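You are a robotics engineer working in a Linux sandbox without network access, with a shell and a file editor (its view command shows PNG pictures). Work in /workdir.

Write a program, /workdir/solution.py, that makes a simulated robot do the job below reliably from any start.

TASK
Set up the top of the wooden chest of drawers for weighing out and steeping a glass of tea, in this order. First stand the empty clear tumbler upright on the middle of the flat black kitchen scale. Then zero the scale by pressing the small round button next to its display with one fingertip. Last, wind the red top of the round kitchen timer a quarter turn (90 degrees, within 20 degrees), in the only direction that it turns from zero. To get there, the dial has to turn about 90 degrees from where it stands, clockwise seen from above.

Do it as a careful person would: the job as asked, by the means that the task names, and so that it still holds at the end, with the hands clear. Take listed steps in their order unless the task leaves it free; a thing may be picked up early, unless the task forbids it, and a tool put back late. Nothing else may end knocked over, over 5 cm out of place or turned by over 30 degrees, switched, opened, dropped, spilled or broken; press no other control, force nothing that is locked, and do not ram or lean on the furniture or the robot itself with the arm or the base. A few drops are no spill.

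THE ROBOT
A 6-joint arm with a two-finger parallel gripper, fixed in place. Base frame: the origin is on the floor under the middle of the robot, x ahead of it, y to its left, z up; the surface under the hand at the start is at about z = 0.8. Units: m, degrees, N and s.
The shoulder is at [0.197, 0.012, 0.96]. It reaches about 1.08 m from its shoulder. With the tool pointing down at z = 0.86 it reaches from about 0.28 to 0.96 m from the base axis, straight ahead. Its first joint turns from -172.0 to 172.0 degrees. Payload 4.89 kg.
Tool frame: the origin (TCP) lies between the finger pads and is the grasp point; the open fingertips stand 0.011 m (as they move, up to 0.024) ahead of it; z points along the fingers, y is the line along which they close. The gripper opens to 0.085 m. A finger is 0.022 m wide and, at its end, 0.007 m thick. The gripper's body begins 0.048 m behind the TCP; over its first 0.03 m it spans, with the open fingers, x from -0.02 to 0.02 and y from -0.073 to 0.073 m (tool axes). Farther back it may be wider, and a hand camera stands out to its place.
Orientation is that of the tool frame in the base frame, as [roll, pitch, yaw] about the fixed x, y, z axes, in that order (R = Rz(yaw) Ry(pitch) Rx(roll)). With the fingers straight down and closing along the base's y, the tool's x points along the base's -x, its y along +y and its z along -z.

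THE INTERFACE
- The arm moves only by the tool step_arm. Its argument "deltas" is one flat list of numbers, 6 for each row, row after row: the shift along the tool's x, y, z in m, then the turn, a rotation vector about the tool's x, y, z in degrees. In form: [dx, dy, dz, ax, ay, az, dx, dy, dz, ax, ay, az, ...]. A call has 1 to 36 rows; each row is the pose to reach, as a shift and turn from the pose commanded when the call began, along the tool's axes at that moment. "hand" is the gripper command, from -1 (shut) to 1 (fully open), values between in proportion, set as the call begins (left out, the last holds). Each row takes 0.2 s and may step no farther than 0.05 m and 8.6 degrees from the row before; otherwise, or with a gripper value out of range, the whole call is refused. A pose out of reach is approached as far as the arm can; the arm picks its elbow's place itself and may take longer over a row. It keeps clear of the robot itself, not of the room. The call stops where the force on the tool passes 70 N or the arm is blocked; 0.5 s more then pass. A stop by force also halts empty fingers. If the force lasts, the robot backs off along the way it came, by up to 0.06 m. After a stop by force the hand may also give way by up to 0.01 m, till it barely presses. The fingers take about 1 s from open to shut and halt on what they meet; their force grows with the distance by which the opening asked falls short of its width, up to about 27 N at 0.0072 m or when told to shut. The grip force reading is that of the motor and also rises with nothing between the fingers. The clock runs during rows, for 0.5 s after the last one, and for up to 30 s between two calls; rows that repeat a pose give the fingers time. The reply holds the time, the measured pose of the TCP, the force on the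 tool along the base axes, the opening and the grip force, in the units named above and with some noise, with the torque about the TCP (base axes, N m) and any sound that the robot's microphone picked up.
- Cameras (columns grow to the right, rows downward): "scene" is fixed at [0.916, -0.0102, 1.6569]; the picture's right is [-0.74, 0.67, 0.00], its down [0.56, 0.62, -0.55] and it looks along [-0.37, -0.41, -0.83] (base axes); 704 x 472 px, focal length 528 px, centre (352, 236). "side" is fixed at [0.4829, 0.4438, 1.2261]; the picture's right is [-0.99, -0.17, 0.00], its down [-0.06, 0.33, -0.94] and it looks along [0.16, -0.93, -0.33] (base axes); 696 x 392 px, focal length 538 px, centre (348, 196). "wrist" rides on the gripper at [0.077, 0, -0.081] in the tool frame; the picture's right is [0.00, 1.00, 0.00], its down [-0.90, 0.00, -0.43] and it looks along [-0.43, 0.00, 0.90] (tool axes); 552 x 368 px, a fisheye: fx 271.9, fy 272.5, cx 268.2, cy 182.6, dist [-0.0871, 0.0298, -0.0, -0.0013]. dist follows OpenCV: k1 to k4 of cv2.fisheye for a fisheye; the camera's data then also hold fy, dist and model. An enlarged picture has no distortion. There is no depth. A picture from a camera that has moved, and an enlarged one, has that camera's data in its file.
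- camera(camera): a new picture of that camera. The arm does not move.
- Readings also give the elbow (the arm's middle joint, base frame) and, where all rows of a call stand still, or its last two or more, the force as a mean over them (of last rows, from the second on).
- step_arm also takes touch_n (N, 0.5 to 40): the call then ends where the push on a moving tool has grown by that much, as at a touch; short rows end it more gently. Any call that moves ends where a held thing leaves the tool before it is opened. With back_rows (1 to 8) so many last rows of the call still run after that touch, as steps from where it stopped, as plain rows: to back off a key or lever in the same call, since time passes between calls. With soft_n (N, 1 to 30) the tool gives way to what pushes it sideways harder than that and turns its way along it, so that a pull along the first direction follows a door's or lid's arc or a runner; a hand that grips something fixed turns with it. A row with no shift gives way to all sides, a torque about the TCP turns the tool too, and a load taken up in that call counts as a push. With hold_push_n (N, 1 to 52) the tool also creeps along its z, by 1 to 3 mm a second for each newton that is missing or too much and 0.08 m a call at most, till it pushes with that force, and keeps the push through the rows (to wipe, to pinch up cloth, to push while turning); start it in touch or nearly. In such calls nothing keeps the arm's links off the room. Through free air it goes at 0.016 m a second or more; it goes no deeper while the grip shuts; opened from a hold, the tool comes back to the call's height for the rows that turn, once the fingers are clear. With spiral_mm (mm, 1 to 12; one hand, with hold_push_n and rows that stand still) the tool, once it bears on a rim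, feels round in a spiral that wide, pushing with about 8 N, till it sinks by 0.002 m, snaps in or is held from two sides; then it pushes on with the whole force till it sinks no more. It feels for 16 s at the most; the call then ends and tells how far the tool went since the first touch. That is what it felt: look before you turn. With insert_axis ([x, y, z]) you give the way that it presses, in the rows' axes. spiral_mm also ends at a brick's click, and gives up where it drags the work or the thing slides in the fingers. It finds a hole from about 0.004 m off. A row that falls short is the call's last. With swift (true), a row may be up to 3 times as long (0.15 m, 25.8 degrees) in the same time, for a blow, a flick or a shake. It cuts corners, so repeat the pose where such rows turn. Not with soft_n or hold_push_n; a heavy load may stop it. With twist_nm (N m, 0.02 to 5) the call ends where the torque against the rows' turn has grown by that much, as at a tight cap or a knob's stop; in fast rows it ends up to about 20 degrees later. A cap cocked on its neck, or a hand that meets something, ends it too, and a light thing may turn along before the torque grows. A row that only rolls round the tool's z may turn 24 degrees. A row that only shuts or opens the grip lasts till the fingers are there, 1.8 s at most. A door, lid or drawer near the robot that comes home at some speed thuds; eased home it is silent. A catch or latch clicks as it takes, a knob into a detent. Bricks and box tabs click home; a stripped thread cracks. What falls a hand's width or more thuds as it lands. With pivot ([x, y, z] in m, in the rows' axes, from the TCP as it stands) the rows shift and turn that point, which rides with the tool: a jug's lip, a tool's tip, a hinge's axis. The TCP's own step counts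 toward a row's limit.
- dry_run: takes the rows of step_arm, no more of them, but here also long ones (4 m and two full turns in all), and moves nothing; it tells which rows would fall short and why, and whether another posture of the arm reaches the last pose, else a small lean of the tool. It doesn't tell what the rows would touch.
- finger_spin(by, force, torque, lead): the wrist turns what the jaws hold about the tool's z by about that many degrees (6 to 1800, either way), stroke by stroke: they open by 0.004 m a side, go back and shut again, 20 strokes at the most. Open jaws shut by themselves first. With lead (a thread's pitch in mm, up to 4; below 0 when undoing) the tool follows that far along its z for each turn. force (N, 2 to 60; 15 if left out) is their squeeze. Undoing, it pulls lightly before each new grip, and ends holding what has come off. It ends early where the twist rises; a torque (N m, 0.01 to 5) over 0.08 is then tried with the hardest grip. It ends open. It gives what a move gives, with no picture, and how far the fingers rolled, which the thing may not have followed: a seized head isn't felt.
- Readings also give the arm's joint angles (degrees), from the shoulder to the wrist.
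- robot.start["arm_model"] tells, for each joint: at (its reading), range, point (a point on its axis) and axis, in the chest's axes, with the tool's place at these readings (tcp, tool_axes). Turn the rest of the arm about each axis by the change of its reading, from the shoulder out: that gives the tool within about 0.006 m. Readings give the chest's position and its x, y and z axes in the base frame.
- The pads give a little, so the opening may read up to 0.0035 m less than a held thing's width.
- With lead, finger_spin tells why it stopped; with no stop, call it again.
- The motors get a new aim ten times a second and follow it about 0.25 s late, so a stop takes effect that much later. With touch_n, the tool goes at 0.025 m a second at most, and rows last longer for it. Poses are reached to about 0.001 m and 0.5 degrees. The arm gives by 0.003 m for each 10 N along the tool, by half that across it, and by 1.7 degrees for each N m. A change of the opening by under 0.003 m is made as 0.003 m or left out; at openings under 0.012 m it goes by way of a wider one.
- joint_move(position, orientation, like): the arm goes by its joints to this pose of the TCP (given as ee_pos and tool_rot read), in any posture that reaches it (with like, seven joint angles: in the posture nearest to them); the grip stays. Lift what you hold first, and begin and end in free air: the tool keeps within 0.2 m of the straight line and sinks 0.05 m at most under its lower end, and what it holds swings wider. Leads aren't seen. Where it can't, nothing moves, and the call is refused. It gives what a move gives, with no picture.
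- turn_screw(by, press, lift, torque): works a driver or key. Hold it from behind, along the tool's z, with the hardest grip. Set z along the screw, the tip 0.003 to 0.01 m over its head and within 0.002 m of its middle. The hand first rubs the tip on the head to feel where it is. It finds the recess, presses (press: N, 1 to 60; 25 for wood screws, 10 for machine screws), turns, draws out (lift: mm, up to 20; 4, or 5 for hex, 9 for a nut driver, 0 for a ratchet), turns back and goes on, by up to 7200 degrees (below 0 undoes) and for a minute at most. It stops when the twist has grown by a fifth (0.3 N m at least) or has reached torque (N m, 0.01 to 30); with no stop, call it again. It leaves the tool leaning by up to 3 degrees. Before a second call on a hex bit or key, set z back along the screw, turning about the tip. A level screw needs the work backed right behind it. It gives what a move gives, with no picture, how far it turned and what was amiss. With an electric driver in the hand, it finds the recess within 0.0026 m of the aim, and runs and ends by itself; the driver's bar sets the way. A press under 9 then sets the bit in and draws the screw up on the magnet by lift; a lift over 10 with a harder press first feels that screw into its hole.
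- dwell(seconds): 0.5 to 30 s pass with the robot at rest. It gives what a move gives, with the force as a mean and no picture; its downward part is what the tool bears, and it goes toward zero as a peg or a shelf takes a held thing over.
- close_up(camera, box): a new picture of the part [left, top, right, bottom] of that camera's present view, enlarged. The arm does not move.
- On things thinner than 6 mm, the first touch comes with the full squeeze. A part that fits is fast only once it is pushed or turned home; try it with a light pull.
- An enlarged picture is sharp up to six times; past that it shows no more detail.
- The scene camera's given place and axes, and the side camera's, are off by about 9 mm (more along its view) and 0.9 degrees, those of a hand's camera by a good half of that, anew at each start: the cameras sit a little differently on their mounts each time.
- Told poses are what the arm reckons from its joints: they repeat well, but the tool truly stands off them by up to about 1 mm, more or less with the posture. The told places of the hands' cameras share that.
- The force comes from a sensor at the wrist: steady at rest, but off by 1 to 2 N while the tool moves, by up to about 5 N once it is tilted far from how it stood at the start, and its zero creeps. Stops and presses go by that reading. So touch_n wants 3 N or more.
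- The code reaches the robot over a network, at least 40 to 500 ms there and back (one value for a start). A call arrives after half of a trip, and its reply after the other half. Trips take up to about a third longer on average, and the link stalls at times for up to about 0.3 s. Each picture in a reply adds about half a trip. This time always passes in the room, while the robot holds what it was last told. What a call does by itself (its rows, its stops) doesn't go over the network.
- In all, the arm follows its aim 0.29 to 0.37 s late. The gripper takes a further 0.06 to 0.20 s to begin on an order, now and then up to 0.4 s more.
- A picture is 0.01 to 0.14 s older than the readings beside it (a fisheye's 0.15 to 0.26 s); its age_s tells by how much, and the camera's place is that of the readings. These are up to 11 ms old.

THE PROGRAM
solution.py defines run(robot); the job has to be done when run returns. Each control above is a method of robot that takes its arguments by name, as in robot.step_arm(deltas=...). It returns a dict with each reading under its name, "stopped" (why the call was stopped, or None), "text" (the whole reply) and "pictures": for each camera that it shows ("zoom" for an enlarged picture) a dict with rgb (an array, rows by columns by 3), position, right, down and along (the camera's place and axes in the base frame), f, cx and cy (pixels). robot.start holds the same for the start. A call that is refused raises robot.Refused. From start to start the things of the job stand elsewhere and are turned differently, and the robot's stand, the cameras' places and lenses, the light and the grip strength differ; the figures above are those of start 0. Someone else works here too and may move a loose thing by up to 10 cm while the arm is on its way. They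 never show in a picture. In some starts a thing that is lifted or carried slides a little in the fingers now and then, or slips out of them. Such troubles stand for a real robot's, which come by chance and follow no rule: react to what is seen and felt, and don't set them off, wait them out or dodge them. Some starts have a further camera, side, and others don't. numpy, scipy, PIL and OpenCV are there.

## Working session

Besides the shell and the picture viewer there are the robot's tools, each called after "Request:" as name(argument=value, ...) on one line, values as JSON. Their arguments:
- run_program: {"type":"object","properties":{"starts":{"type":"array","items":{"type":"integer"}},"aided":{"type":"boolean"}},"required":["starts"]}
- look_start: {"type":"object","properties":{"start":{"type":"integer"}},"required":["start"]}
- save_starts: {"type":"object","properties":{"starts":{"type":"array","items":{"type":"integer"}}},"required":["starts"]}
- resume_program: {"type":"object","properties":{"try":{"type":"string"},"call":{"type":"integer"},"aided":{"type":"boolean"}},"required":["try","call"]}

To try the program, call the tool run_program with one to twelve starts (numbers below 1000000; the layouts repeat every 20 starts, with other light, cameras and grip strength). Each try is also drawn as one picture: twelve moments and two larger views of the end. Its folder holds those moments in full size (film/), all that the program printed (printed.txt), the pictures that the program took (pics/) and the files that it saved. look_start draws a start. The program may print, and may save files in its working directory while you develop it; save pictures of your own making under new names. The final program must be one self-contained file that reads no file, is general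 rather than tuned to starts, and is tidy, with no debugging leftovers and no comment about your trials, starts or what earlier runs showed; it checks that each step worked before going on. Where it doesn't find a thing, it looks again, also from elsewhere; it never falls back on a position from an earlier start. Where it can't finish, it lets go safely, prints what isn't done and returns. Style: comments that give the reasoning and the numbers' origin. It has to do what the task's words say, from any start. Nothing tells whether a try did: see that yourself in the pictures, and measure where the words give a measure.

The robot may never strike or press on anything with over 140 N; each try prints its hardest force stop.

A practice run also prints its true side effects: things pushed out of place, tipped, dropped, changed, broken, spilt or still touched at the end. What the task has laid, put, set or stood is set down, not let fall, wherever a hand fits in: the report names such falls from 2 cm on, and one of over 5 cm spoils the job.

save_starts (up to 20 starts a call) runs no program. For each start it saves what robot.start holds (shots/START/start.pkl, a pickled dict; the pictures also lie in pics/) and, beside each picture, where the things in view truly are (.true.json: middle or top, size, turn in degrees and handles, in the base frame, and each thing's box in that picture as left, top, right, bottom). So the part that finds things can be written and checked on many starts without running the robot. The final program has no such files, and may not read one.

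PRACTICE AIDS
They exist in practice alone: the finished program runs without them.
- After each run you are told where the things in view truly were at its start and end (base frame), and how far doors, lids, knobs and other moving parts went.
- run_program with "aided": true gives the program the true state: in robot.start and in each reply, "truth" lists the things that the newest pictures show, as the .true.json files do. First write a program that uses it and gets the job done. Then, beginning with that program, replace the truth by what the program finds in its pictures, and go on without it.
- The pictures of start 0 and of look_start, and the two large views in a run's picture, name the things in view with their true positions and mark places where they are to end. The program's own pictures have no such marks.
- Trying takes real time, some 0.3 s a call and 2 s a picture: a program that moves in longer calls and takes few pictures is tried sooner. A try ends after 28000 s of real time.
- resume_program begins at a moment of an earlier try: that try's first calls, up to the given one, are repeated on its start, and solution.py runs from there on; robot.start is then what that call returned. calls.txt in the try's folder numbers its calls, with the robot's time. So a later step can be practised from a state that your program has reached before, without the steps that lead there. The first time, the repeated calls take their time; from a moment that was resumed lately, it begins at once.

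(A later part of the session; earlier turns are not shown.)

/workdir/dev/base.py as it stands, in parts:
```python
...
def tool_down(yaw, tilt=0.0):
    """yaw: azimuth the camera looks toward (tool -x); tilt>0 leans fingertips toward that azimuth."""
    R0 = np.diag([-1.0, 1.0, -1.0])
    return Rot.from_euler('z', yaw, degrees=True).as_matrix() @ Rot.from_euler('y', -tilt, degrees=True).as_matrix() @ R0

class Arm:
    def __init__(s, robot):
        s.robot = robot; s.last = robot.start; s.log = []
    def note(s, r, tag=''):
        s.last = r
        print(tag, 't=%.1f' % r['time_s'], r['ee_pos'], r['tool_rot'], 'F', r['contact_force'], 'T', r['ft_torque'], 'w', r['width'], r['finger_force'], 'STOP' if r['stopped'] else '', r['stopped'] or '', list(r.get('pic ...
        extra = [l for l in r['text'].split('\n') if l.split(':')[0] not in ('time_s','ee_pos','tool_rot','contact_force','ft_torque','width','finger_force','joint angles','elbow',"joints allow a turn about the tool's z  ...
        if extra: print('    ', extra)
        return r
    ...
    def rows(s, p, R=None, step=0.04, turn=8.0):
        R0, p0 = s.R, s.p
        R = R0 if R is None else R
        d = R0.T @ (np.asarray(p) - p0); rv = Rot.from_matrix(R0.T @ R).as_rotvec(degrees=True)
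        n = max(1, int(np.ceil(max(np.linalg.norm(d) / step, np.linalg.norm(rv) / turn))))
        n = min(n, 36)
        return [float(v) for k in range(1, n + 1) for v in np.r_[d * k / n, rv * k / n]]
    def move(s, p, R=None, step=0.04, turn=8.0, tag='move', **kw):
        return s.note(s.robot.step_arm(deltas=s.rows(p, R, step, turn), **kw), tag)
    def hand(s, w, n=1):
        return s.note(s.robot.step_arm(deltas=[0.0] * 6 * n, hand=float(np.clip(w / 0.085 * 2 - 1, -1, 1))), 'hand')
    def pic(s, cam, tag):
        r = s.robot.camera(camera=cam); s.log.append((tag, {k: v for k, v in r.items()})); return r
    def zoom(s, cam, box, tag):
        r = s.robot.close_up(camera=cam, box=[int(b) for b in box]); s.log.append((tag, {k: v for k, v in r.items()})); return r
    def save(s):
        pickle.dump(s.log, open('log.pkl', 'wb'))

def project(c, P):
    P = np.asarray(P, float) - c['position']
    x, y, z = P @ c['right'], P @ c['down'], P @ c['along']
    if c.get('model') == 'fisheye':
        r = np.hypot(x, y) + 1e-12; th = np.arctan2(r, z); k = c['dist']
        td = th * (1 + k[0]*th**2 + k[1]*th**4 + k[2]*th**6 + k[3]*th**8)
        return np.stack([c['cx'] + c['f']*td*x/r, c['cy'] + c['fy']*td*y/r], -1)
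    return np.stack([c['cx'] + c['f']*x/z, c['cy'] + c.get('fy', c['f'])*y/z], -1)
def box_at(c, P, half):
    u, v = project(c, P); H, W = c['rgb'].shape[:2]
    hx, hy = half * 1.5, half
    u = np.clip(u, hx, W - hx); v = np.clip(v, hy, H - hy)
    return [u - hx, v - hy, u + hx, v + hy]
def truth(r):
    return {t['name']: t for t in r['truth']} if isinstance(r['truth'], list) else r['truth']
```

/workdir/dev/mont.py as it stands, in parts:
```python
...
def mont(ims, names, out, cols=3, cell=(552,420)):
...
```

Request:
run_program(starts=[0], aided=true)

```text
start 0: the program ran to its end; ended at 99 s after 52 calls; force stops 0; side effects: none; picture: runs/005_start0/film.png
truly, at the start (base frame, m): tumbler middle [0.589, -0.305, 0.846], turned -71.0 degrees; kitchen scale pan top [0.753, -0.231, 0.818], turned -135.0 degrees; kitchen scale tare button middle [0.641, -0.197, 0.819], slid to -0.0 (shut 0.0, open 0.002); dial middle [0.942, -0.376, 0.848], turned to 0.0 degrees (shut 0.0, open 355.0); microfibre cloth middle [0.317, -0.623, 0.803], its own corners [[0.313, -0.44, 0.803], [0.139, -0.62, 0.803], [0.319, -0.797, 0.803], [0.492, -0.617, 0.804]], 100% lying open; index card middle [0.495, -0.707, 0.8], turned -45.0 degrees; lid middle [0.26, -0.925, 1.01], turned -45.0 degrees; top chest drawer middle [0.436, -0.507, 0.679], slid to 0.0 (shut 0.0, open 0.343); coaster middle [0.395, -0.833, 0.803], turned -45.0 degrees; water bottle middle [0.26, -0.925, 0.906], turned -45.0 degrees; ink pad middle [0.627, -0.529, 0.808], turned -135.0 degrees
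truly, at the end (base frame, m): tumbler middle [0.589, -0.305, 0.846], turned -71.0 degrees; kitchen scale pan top [0.753, -0.231, 0.818], turned -135.0 degrees; kitchen scale tare button middle [0.641, -0.197, 0.819], slid to -0.0 (shut 0.0, open 0.002); dial middle [0.943, -0.377, 0.848], turned to 49.3 degrees (shut 0.0, open 355.0); kitchen timer middle [0.943, -0.377, 0.817], turned -59.0 degrees; rubber stamp middle [0.726, -0.459, 0.839], turned -135.0 degrees; kitchen scale middle [0.74, -0.218, 0.809], turned -135.0 degrees; ink pad middle [0.627, -0.529, 0.808], turned -135.0 degrees
truly, parts that move: kitchen scale tare button slides from 0 (shut) to 2 (open) mm: -0 at the start, -0 to -0 on the way, -0 at the end; dial turns from 0 (shut) to 355 (open) degrees: 0 at the start, 0 to 54 on the way, 49.3 at the end; top chest drawer slides from 0 (shut) to 343 (open) mm: 0 at the start, 0 to 0 on the way, 0 at the end
76, 0.8537] [-179.9, 21.9, 150.2] F [1.1, -0.3, -1.1] T [-0.02, 0.1, -0.08] w 0.0617 26.4   []
     ['mean force: [1.23, -0.25, -0.96]']
move t=46.6 [0.9422, -0.376, 0.8537] [-179.9, 22.0, 150.2] F [0.6, -0.1, 5.2] T [0.05, 0.2, -0.07] w 0.0617 26.4   []
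 t=47.7 [0.9422, -0.376, 0.8537] [-179.9, 22.0, 150.2] F [0.5, 0.3, 4.9] T [-0.01, 0.18, -0.09] w 0.0617 26.6   []
     ['mean force: [0.6, 0.19, 4.94]']
(53.2, [0.942, -0.376, 0.848], 1.0)
turn t=49.8 [0.9428, -0.3758, 0.8537] [-179.9, 21.9, 120.3] F [2.4, 0.7, 5.0] T [-0.09, 0.19, -0.1] w 0.0617 26.0   []
 t=51.0 [0.9427, -0.3759, 0.8537] [-179.9, 22.0, 120.2] F [2.6, 0.5, 4.5] T [-0.1, 0.21, -0.15] w 0.0617 26.1   []
     ['mean force: [2.61, 0.27, 4.77]']
(53.3, [0.943, -0.375, 0.848], -29.0)
hand t=53.0 [0.9428, -0.3758, 0.8537] [-179.9, 21.9, 120.2] F [1.6, 0.0, -1.4] T [-0.09, 0.17, -0.16] w 0.0772 0.1   []
     ['mean force: [1.6, -0.18, -1.29]']
move t=54.8 [0.9416, -0.3766, 0.8528] [-179.9, 21.9, 150.1] F [1.4, -0.5, -0.9] T [0.01, 0.17, -0.12] w 0.0772 0.1   []
(52.9, [0.943, -0.376, 0.848], -29.0)
=== dz 0.006
hand t=57.2 [0.9417, -0.3763, 0.8532] [180.0, 21.9, 150.0] F [1.3, -0.5, -0.4] T [0.01, 0.17, -0.11] w 0.062 26.7   []
     ['mean force: [1.73, -0.28, -0.58]']
move t=58.1 [0.9417, -0.3762, 0.8532] [-180.0, 22.0, 150.0] F [1.1, 0.4, 8.2] T [0.05, 0.37, -0.13] w 0.062 26.1   []
 t=59.3 [0.9417, -0.3762, 0.8532] [-180.0, 22.0, 150.0] F [0.8, 0.1, 8.2] T [0.09, 0.33, -0.13] w 0.062 26.7   []
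     ['mean force: [0.63, 0.37, 8.18]']
(52.9, [0.942, -0.376, 0.848], -30.0)
turn t=61.3 [0.942, -0.3765, 0.8531] [180.0, 22.1, 120.2] F [0.4, 0.7, 6.4] T [-0.11, 0.08, -0.03] w 0.062 27.1   []
 t=62.4 [0.942, -0.3766, 0.8531] [180.0, 22.1, 120.1] F [0.6, 0.8, 6.8] T [-0.08, 0.08, -0.07] w 0.062 26.3   []
     ['mean force: [0.52, 0.78, 6.52]']
(52.9, [0.943, -0.377, 0.848], -59.0)
hand t=64.5 [0.942, -0.3765, 0.8532] [180.0, 22.1, 120.1] F [1.1, -0.4, -1.5] T [-0.05, 0.11, -0.1] w 0.0772 0.1   []
     ['mean force: [0.99, -0.41, -1.5]']
move t=66.2 [0.9415, -0.3758, 0.8508] [-179.9, 22.1, 149.9] F [1.9, -0.4, -1.4] T [0.01, 0.18, -0.11] w 0.0772 0.1   []
(52.6, [0.943, -0.377, 0.848], -59.0)
move t=68.0 [0.9031, -0.3548, 0.9682] [179.9, 21.9, 149.8] F [1.7, 0.2, -0.9] T [-0.06, 0.18, -0.12] w 0.0772 0.1   []
 t=98.7 [0.9034, -0.3544, 0.9685] [179.9, 21.8, 149.8] F [1.6, -0.1, -1.3] T [-0.03, 0.14, -0.12] w 0.0772 0.0   []
     ['mean force: [1.71, -0.19, -0.86]']
(49.3, [0.943, -0.377, 0.848], -59.0)
```

```bash
cd /workdir; grep -v "^move\|^hand" runs/005_start0/printed.txt | cut -c1-140
```

```text
=== dz 0.001
     ['mean force: [2.06, -0.34, 1.45]']
 t=13.4 [0.9426, -0.376, 0.8577] [-180.0, 22.1, 149.9] F [2.3, -0.4, 3.9] T [0.0, 0.27, -0.11] w 0.0617 25.9   []
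     ['mean force: [2.24, -0.37, 3.62]']
(0.0, [0.942, -0.376, 0.848], 36.0)
turn t=15.4 [0.9427, -0.3756, 0.8577] [-180.0, 22.1, 120.2] F [1.2, -0.5, 1.8] T [-0.09, 0.15, -0.11] w 0.0617 26.2   []
 t=16.6 [0.9427, -0.3756, 0.8577] [-180.0, 22.1, 120.1] F [0.8, -0.5, 2.4] T [-0.1, 0.11, -0.1] w 0.0617 26.3   []
     ['mean force: [1.04, -0.74, 2.24]']
(27.3, [0.943, -0.375, 0.848], 34.0)
     ['mean force: [1.34, -0.32, -0.3]']
(26.9, [0.943, -0.375, 0.848], 34.0)
=== dz 0.002
     ['mean force: [1.77, -0.24, 0.31]']
 t=24.3 [0.9419, -0.3763, 0.8579] [180.0, 22.2, 149.8] F [1.9, -0.4, 4.1] T [0.02, 0.23, -0.1] w 0.062 26.9   []
     ['mean force: [1.75, -0.24, 4.27]']
(26.9, [0.942, -0.376, 0.848], 33.0)
turn t=26.2 [0.942, -0.3764, 0.8579] [180.0, 22.2, 119.9] F [0.5, -0.6, 2.6] T [-0.06, 0.16, -0.12] w 0.062 26.9   []
 t=27.4 [0.942, -0.3764, 0.8579] [180.0, 22.2, 119.9] F [0.7, -0.4, 3.2] T [-0.07, 0.19, -0.13] w 0.062 26.7   []
     ['mean force: [0.71, -0.32, 3.03]']
(54.0, [0.942, -0.376, 0.848], 30.0)
     ['mean force: [1.53, 0.04, -1.61]']
(53.6, [0.942, -0.376, 0.848], 30.0)
=== dz 0.003
     ['mean force: [1.35, 0.14, -0.51]']
 t=36.0 [0.9416, -0.3762, 0.8547] [-180.0, 21.7, 150.1] F [1.0, 0.1, 4.1] T [0.02, 0.24, -0.11] w 0.0617 26.7   []
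     ['mean force: [1.17, 0.39, 3.97]']
(53.5, [0.942, -0.376, 0.848], 30.0)
turn t=38.0 [0.9416, -0.3758, 0.8547] [179.9, 21.9, 120.0] F [1.4, -1.1, 4.2] T [-0.06, 0.14, -0.05] w 0.0617 26.4   []
 t=39.1 [0.9417, -0.3758, 0.8547] [179.9, 21.9, 120.0] F [1.2, -0.9, 3.8] T [-0.07, 0.13, -0.09] w 0.0617 26.8   []
     ['mean force: [1.04, -0.83, 4.17]']
(53.7, [0.942, -0.376, 0.848], 1.0)
     ['mean force: [1.55, -0.53, -1.17]']
(53.2, [0.942, -0.376, 0.848], 1.0)
=== dz 0.004
     ['mean force: [1.23, -0.25, -0.96]']
 t=47.7 [0.9422, -0.376, 0.8537] [-179.9, 22.0, 150.2] F [0.5, 0.3, 4.9] T [-0.01, 0.18, -0.09] w 0.0617 26.6   []
     ['mean force: [0.6, 0.19, 4.94]']
(53.2, [0.942, -0.376, 0.848], 1.0)
turn t=49.8 [0.9428, -0.3758, 0.8537] [-179.9, 21.9, 120.3] F [2.4, 0.7, 5.0] T [-0.09, 0.19, -0.1] w 0.0617 26.0   []
 t=51.0 [0.9427, -0.3759, 0.8537] [-179.9, 22.0, 120.2] F [2.6, 0.5, 4.5] T [-0.1, 0.21, -0.15] w 0.0617 26.1   []
     ['mean force: [2.61, 0.27, 4.77]']
(53.3, [0.943, -0.375, 0.848], -29.0)
     ['mean force: [1.6, -0.18, -1.29]']
(52.9, [0.943, -0.376, 0.848], -29.0)
=== dz 0.006
     ['mean force: [1.73, -0.28, -0.58]']
 t=59.3 [0.9417, -0.3762, 0.8532] [-180.0, 22.0, 150.0] F [0.8, 0.1, 8.2] T [0.09, 0.33, -0.13] w 0.062 26.7   []
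     ['mean force: [0.63, 0.37, 8.18]']
(52.9, [0.942, -0.376, 0.848], -30.0)
turn t=61.3 [0.942, -0.3765, 0.8531] [180.0, 22.1, 120.2] F [0.4, 0.7, 6.4] T [-0.11, 0.08, -0.03] w 0.062 27.1   []
 t=62.4 [0.942, -0.3766, 0.8531] [180.0, 22.1, 120.1] F [0.6, 0.8, 6.8] T [-0.08, 0.08, -0.07] w 0.062 26.3   []
     ['mean force: [0.52, 0.78, 6.52]']
(52.9, [0.943, -0.377, 0.848], -59.0)
     ['mean force: [0.99, -0.41, -1.5]']
(52.6, [0.943, -0.377, 0.848], -59.0)
 t=98.7 [0.9034, -0.3544, 0.9685] [179.9, 21.8, 149.8] F [1.6, -0.1, -1.3] T [-0.03, 0.14, -0.12] w 0.0772 0.0   []
     ['mean force: [1.71, -0.19, -0.86]']
(49.3, [0.943, -0.377, 0.848], -59.0)
```

```bash
cd /workdir; python3 - <<'E'
s=open('dev/base.py').read()
s=s.replace("s.robot = robot; s.last = robot.start; s.log = []","s.robot = robot; s.last = robot.start; s.log = []; s.cp, s.cR = s.p, s.R; s.quiet = False")
s=s.replace("        s.last = r\n","        s.last = r\n        if s.quiet: return r\n")
s=s.replace("R0, p0 = s.R, s.p","R0, p0 = s.cR, s.cp")
s=s.replace("        return s.note(s.robot.step_arm(deltas=s.rows(p, R, step, turn), **kw), tag)","""        r = s.note(s.robot.step_arm(deltas=s.rows(p, R, step, turn), **kw), tag)
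        if r['stopped']: s.cp, s.cR = s.p, s.R
        else: s.cp, s.cR = np.array(p, float), (s.cR if R is None else R)
        return r""")
open('dev/base.py','w').write(s)
E
cat > dev/e5.py <<'E'
def st(r):
    T = truth(r); return np.array([T['dial']['now'], T.get('kitchen timer', {}).get('yaw', np.nan), *T['dial']['centre'][:2]])
def run(robot):
    a = Arm(robot); a.quiet = True
    T = truth(robot.start)
    dial = np.array(T['dial']['centre'])
    a.move([0.6, -0.3, 1.05], tool_down(-45))
    tilt = 22
    R = tool_down(-30, tilt)
    p = dial + [0, 0, 0.012]
    a.move(p - R[:, 2] * 0.12, R, hand=0.8)
    a.move(p - R[:, 2] * 0.04, R)
    for z, dz in [(.860, .0), (.860, .001), (.860, .002), (.860, .004), (.860, .006), (.863, .004), (.866, .004), (.869, .004), (.858, .004), (.857, .004), (.856, .004), (.855, .004), (.860, .002), (.860, .008)]:
        r = a.pic('wrist', 'g'); s0 = st(r)
        p = np.array([s0[2], s0[3], z])
        a.move(p, R, turn=6)
        f0 = np.array(robot.dwell(seconds=0.5)['contact_force'])
        a.hand(0.0)
        a.move(p - [0, 0, dz], None)
        r = a.note(robot.dwell(seconds=0.5)); f1 = np.array(r['mean force']); z1 = a.p[2]; w = r['width']
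        a.move(a.cp, tool_down(-60, tilt), turn=5)
        r = a.note(robot.dwell(seconds=0.5)); f2 = np.array(r['mean force']); z2 = a.p[2]; e = a.p - p
        a.move(p, None)
        a.hand(0.0765)
        r = a.pic('wrist', 'g'); s1 = st(r)
        print('z', z, 'dz', dz, 'w', w, 'zs', z1, z2, 'F', (f1 - f0).round(1), (f2 - f0).round(1), 'd dial, body, xy', (s1 - s0).round(3), 'dial', s1[0], e.round(4))
E
cat dev/base.py dev/e5.py > solution.py
```

```text
(no output)
```

Request:
run_program(starts=[3], aided=true)

```text
start 3: the program ran to its end; ended at 202 s after 157 calls; force stops 0; side effects: none; picture: runs/006_start3/film.png
truly, at the start (base frame, m): tumbler middle [0.547, -0.311, 0.846], turned 49.0 degrees; kitchen scale pan top [0.717, -0.25, 0.818], turned -135.0 degrees; kitchen scale tare button middle [0.605, -0.215, 0.819], slid to -0.0 (shut 0.0, open 0.002); dial middle [0.843, -0.394, 0.848], turned to 0.0 degrees (shut 0.0, open 355.0); microfibre cloth middle [0.282, -0.588, 0.803], its own corners [[0.277, -0.405, 0.803], [0.104, -0.584, 0.803], [0.284, -0.761, 0.803], [0.457, -0.582, 0.804]], 100% lying open; ink pad middle [0.591, -0.548, 0.808], turned -135.0 degrees; top chest drawer middle [0.401, -0.471, 0.679], slid to 0.0 (shut 0.0, open 0.343); rubber stamp middle [0.69, -0.478, 0.839], turned -135.0 degrees; index card middle [0.46, -0.672, 0.8], turned -45.0 degrees; kitchen scale middle [0.704, -0.237, 0.809], turned -135.0 degrees
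truly, at the end (base frame, m): tumbler middle [0.547, -0.311, 0.846], turned 49.0 degrees; kitchen scale pan top [0.717, -0.25, 0.818], turned -135.0 degrees; kitchen scale tare button middle [0.605, -0.215, 0.819], slid to -0.0 (shut 0.0, open 0.002); dial middle [0.843, -0.401, 0.848], turned to 354.7 degrees (shut 0.0, open 355.0); kitchen timer middle [0.843, -0.401, 0.817], turned -111.0 degrees; rubber stamp middle [0.69, -0.478, 0.839], turned -135.0 degrees; kitchen scale middle [0.704, -0.237, 0.809], turned -135.0 degrees; ink pad middle [0.591, -0.548, 0.808], turned -135.0 degrees
truly, parts that move: kitchen scale tare button slides from 0 (shut) to 2 (open) mm: -0 at the start, -0 to -0 on the way, -0 at the end; dial turns from 0 (shut) to 355 (open) degrees: 0 at the start, 0 to 355 on the way, 354.7 at the end; top chest drawer slides from 0 (shut) to 343 (open) mm: 0 at the start, 0 to 0 on the way, 0 at the end
z 0.86 dz 0.0 w 0.0616 zs 0.8605 0.8605 F [ 0.3 -0.4  2.5] [ 0.1 -0.3  2.4] d dial, body, xy [ 2.64e+01 -3.00e+00  0.00e+00 -1.00e-03] dial 26.4 [ 0.0001 -0.0007  0.0005]
z 0.86 dz 0.001 w 0.062 zs 0.8606 0.8606 F [0.3 0.2 2.7] [1.  0.9 2.5] d dial, body, xy [ 2.61e+01 -4.00e+00  0.00e+00 -1.00e-03] dial 52.5 [-0.0002 -0.0008  0.0006]
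z 0.86 dz 0.002 w 0.0616 zs 0.8605 0.8605 F [ 0.4 -0.4  4. ] [1.3 0.5 5.7] d dial, body, xy [27.8 -1.   0.   0. ] dial 80.3 [-0.0005 -0.001   0.0005]
z 0.86 dz 0.004 w 0.0616 zs 0.8607 0.8607 F [-0.6  0.4  7.2] [-0.9  0.6  9.1] d dial, body, xy [28.9  0.   0.   0. ] dial 109.1 [-0.0004 -0.0005  0.0007]
z 0.86 dz 0.006 w 0.062 zs 0.8602 0.8602 F [-1.3  1.   9.4] [-1.1  1.3  9.6] d dial, body, xy [ 2.88e+01 -1.00e+00  0.00e+00 -1.00e-03] dial 137.9 [-0.0004 -0.001   0.0002]
z 0.863 dz 0.004 w 0.0612 zs 0.8635 0.8635 F [-0.1  0.4  7.6] [1.1 0.3 9.4] d dial, body, xy [28.7  0.   0.   0. ] dial 166.6 [-0.0004 -0.0003  0.0005]
z 0.866 dz 0.004 w 0.062 zs 0.8663 0.8663 F [-0.6  0.5  6.3] [0.6 0.7 6.4] d dial, body, xy [28.4 -1.   0.   0. ] dial 194.9 [-0.0001 -0.0004  0.0003]
z 0.869 dz 0.004 w 0.0616 zs 0.8694 0.8696 F [-0.8  0.7  6.3] [ 2.8 -0.3  5.9] d dial, body, xy [ 2.78e+01 -1.00e+00  0.00e+00 -1.00e-03] dial 222.7 [-0.0005 -0.0006  0.0006]
z 0.858 dz 0.004 w 0.0616 zs 0.8584 0.8584 F [-0.9  0.4  6.5] [-0.2  0.6  5.8] d dial, body, xy [29.2 -1.   0.   0. ] dial 251.9 [-0.0003 -0.0004  0.0004]
z 0.857 dz 0.004 w 0.062 zs 0.8572 0.8573 F [-0.4  0.8  6.6] [0.7 0.8 7. ] d dial, body, xy [ 2.81e+01 -1.00e+00  0.00e+00 -1.00e-03] dial 280.0 [-0.0001 -0.0006  0.0003]
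z 0.856 dz 0.004 w 0.0616 zs 0.8564 0.8564 F [-1.   1.1  6.7] [0.3 0.9 6.5] d dial, body, xy [ 2.84e+01 -1.00e+00  0.00e+00 -1.00e-03] dial 308.4 [-0.0002 -0.0007  0.0004]
z 0.855 dz 0.004 w 0.0616 zs 0.8555 0.8556 F [-0.5  0.3  6.9] [0.3 0.2 9.3] d dial, body, xy [29.  0.  0.  0.] dial 337.4 [-0.0003 -0.0006  0.0006]
z 0.86 dz 0.002 w 0.062 zs 0.8602 0.8603 F [-0.6  0.4  3.3] [0.9 0.4 4.3] d dial, body, xy [ 1.73e+01 -1.30e+01  0.00e+00 -1.00e-03] dial 354.7 [-0.0005 -0.0008  0.0003]
z 0.86 dz 0.008 w 0.0612 zs 0.8603 0.8603 F [-1.6  1.  12.9] [ 2.5 -1.4 12.7] d dial, body, xy [  0.1 -29.    0.    0. ] dial 354.8 [-0.0002 -0.0014  0.0003]
```

```bash
cd /workdir; cat > dev/e6.py <<'E'
def run(robot):
    a = Arm(robot); a.quiet = True
    sd = robot.start['pictures']['side']
    p = np.array([0.62, -0.2, 1.10])
    v = p - sd['position']; az = np.degrees(np.arctan2(v[1], v[0])); print(az)
    for yaw, w in ((az - 90, .085), (az, .085), (az, .062), (az, .04)):
        a.move(p, tool_down(yaw)); a.hand(w, 3)
        a.zoom('side', box_at(sd, p + [0, 0, 0.07], 75), (yaw, w, a.p, a.R))
        a.pic('wrist', (yaw, w, a.p, a.R))
    a.save()
E
cat dev/base.py dev/e6.py > solution.py
python3 - <<'E'
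import pickle, numpy as np
from scipy.spatial.transform import Rotation as Rot
for s in range(8):
    d=pickle.load(open(f'/workdir/shots/{s}/start.pkl','rb')); c=d['pictures']['wrist']
    R=Rot.from_euler('xyz',d['tool_rot'],degrees=True).as_matrix()
    g=c['rgb'].mean(2)
    print(s,(R.T@(c['position']-d['ee_pos'])).round(4),(R.T@c['along']).round(3),c['f'],c['fy'],c['cx'],c['cy'],c['dist'],c['rgb'].shape, d['arm_model']['point'][0])
E
```

```text
0 [ 0.0766 -0.001  -0.0815] [-0.431 -0.     0.902] 271.9 272.5 268.2 182.6 [-0.0871  0.0298 -0.     -0.0013] (368, 552, 3) [0.06, 0.0, 0.0]
1 [ 0.0777  0.001  -0.0819] [-0.432  0.     0.902] 271.9 272.5 268.2 182.6 [-0.0871  0.0298 -0.     -0.0013] (368, 552, 3) [0.06, 0.0, 0.0]
2 [ 0.0758  0.0002 -0.0816] [-0.43  -0.     0.903] 271.9 272.5 268.2 182.6 [-0.0871  0.0298 -0.     -0.0013] (368, 552, 3) [0.06, 0.0, 0.0]
3 [ 0.0762  0.0008 -0.0818] [-0.431 -0.001  0.902] 271.9 272.5 268.2 182.6 [-0.0871  0.0298 -0.     -0.0013] (368, 552, 3) [0.06, 0.0, 0.0]
4 [ 0.0762  0.0007 -0.0817] [-0.431  0.     0.902] 271.9 272.5 268.2 182.6 [-0.0871  0.0298 -0.     -0.0013] (368, 552, 3) [0.06, 0.0, 0.0]
5 [ 0.0776 -0.0007 -0.0817] [-0.429  0.     0.903] 271.9 272.5 268.2 182.6 [-0.0871  0.0298 -0.     -0.0013] (368, 552, 3) [0.06, 0.0, 0.0]
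6 [ 0.0773  0.0006 -0.0816] [-0.43  -0.     0.903] 271.9 272.5 268.2 182.6 [-0.0871  0.0298 -0.     -0.0013] (368, 552, 3) [0.06, 0.0, 0.0]
7 [ 0.0769 -0.0013 -0.0816] [-0.43   0.001  0.903] 271.9 272.5 268.2 182.6 [-0.0871  0.0298 -0.     -0.0013] (368, 552, 3) [0.06, 0.0, 0.0]
```

Request:
run_program(starts=[3])

```text
start 3: the program ran to its end; ended at 17 s after 16 calls; force stops 0; side effects: none; picture: runs/007_start3/film.png
truly, at the start (base frame, m): tumbler middle [0.547, -0.311, 0.846], turned 49.0 degrees; kitchen scale pan top [0.717, -0.25, 0.818], turned -135.0 degrees; kitchen scale tare button middle [0.605, -0.215, 0.819], slid to -0.0 (shut 0.0, open 0.002); dial middle [0.843, -0.394, 0.848], turned to 0.0 degrees (shut 0.0, open 355.0); microfibre cloth middle [0.282, -0.588, 0.803], its own corners [[0.277, -0.405, 0.803], [0.104, -0.584, 0.803], [0.284, -0.761, 0.803], [0.457, -0.582, 0.804]], 100% lying open; ink pad middle [0.591, -0.548, 0.808], turned -135.0 degrees; top chest drawer middle [0.401, -0.471, 0.679], slid to 0.0 (shut 0.0, open 0.343); rubber stamp middle [0.69, -0.478, 0.839], turned -135.0 degrees; index card middle [0.46, -0.672, 0.8], turned -45.0 degrees; kitchen scale middle [0.704, -0.237, 0.809], turned -135.0 degrees
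truly, at the end (base frame, m): tumbler middle [0.547, -0.311, 0.846], turned 49.0 degrees; kitchen scale pan top [0.717, -0.25, 0.818], turned -135.0 degrees; kitchen scale tare button middle [0.605, -0.215, 0.819], slid to -0.0 (shut 0.0, open 0.002); dial middle [0.843, -0.394, 0.848], turned to 0.0 degrees (shut 0.0, open 355.0); kitchen scale middle [0.704, -0.237, 0.809], turned -135.0 degrees; rubber stamp middle [0.69, -0.478, 0.839], turned -135.0 degrees; kitchen timer middle [0.843, -0.394, 0.817], turned -55.0 degrees; ink pad middle [0.591, -0.548, 0.808], turned -135.0 degrees
truly, parts that move: kitchen scale tare button slides from 0 (shut) to 2 (open) mm: -0 at the start, -0 to -0 on the way, -0 at the end; dial turns from 0 (shut) to 355 (open) degrees: 0 at the start, 0 to 0 on the way, 0 at the end; top chest drawer slides from 0 (shut) to 343 (open) mm: 0 at the start, 0 to 0 on the way, 0 at the end
32.701316590327515
```

```bash
cd /workdir; cat > dev/v1.py <<'E'
import sys; sys.path.insert(0,'dev')
from base import *; from mont import mont
L=pickle.load(open('runs/007_start3/log.pkl','rb'))
ims=[]
for i,(tag,r) in enumerate(L):
    if 'zoom' not in r['pictures']: continue
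    c=r['pictures']['zoom']; yaw,w,p,R=tag
    ax=R[:,0] if i==0 else R[:,1]
    s=0.0004; u=np.arange(-0.11,0.11,s); v=np.arange(-0.2,0.04,s)
    U,V=np.meshgrid(u,v); P=p+U[...,None]*ax+V[...,None]*R[:,2]
    uv=project(c,P).astype(np.float32); im=cv2.remap(c['rgb'],uv[...,0],uv[...,1],cv2.INTER_CUBIC)
    im=(255*(im/255.)**0.5).astype(np.uint8)
    for g in np.arange(-0.1,0.11,0.02):
        x=int((g+0.11)/s); cv2.line(im,(x,0),(x,600),(255,0,0) if abs(g)<1e-6 else (0,200,255),1); cv2.putText(im,'%d'%round(g*1000),(x+2,595),0,0.4,(255,255,0))
    for g in np.arange(-0.2,0.04,0.02):
        y=int((g+0.2)/s); cv2.line(im,(0,y),(550,y),(255,0,0) if abs(g)<1e-6 else (0,200,255),1); cv2.putText(im,'%d'%round(g*1000),(2,y-2),0,0.4,(255,255,0))
    ims.append(im)
mont(ims[:3],['x','y open','y 62'],'pics/a.png',3,(550,600))
E
python3 dev/v1.py
```

```text
(no output)
```

View /workdir/pics/a.png

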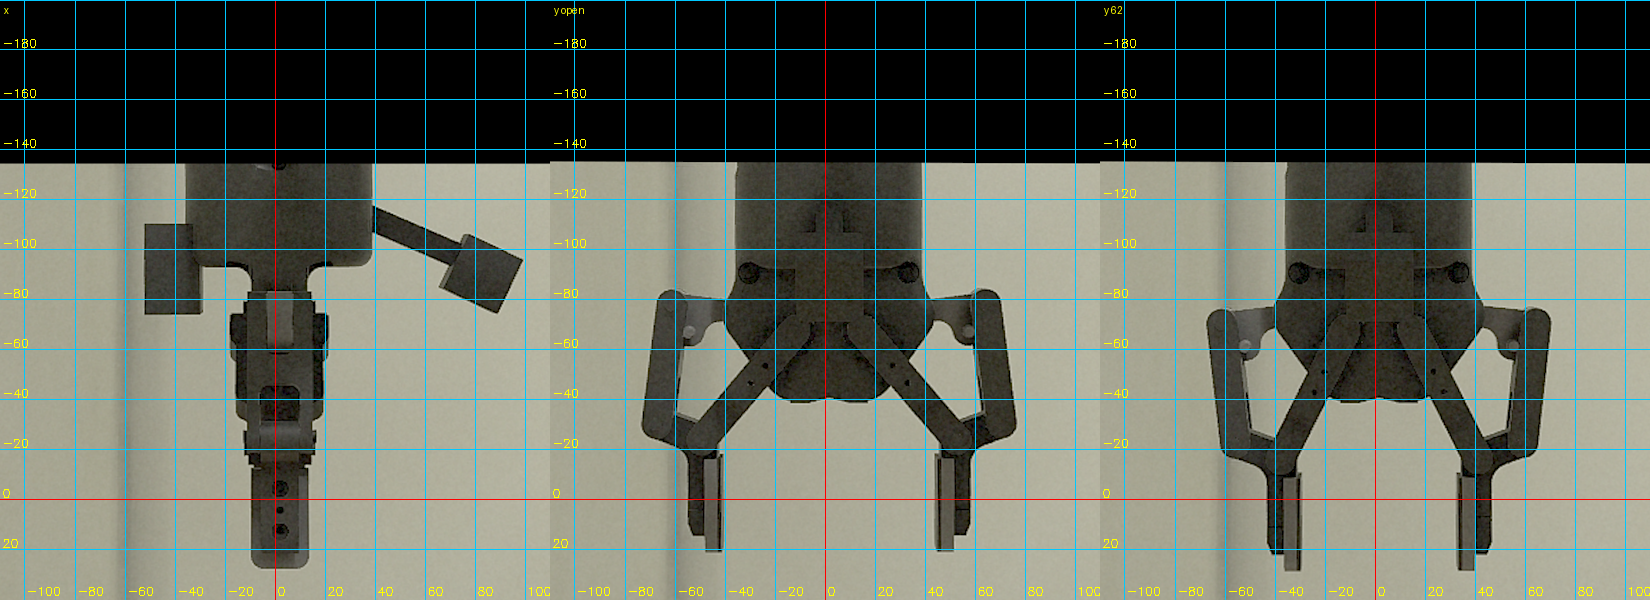

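```bash
cd /workdir; cat > dev/e7.py <<'E'
def go(a, p, R):
    rows = a.rows(p, R, 0.04, 8.0); rows = rows + rows[-6:] * 2
    if len(rows) > 216: rows = rows[:216]
    r = a.note(a.robot.step_arm(deltas=rows))
    if r['stopped']: print(r['stopped']); a.cp, a.cR = a.p, a.R
    else: a.cp, a.cR = np.array(p, float), R
def run(robot):
    a = Arm(robot); a.quiet = True
    T = truth(robot.start); a.log.append(('start', dict(robot.start)))
    g = np.array(T['tumbler']['centre']); pan = np.array(T['kitchen scale pan']['top']); dial = np.array(T['dial']['centre']); btn = np.array(T['kitchen scale tare button']['centre'])
    n = -45
    u = np.array([-1, 1, 0]) / np.sqrt(2)
    D = pan + 0.104 * u
    for k, (yaw, z) in enumerate([(70, 1.05), (-70, 1.05), (-70, 0.95), (70, 0.95)]):
        go(a, [D[0], D[1], z], tool_down(n + yaw))
        r = a.pic('wrist', f'C{k}')
        if k >= 2: a.zoom('wrist', box_at(r['pictures']['wrist'], D, 45), f'C{k}z')
    R = tool_down(n, 25)
    go(a, D - R[:, 2] * 0.17, R); a.pic('wrist', 'C4')
    go(a, [g[0], g[1], 1.02], tool_down(n)); a.pic('wrist', 'T0')
    go(a, [g[0], g[1], 0.925], tool_down(n)); r = a.pic('wrist', 'T1')
    a.zoom('wrist', box_at(r['pictures']['wrist'], g + [0, 0, 0.046], 60), 'T1z')
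    go(a, [g[0], g[1], 1.02], tool_down(n))
    m = (g + pan) / 2 - 0.03 * u
    go(a, [m[0], m[1], 1.05], tool_down(n)); a.pic('wrist', 'M')
    for k, yaw in enumerate([-45, 0, 45]):
        R = tool_down(n + yaw, 25)
        look = R @ np.array([-0.431, 0, 0.902])
        p = dial - 0.29 * look - R @ np.array([0.077, 0, -0.081])
        go(a, p, R); r = a.pic('wrist', f'K{k}')
        a.zoom('wrist', box_at(r['pictures']['wrist'], dial - [0, 0, 0.015], 30), f'K{k}z')
    a.save()
E
cat dev/base.py dev/e7.py > solution.py
```

```text
(no output)
```

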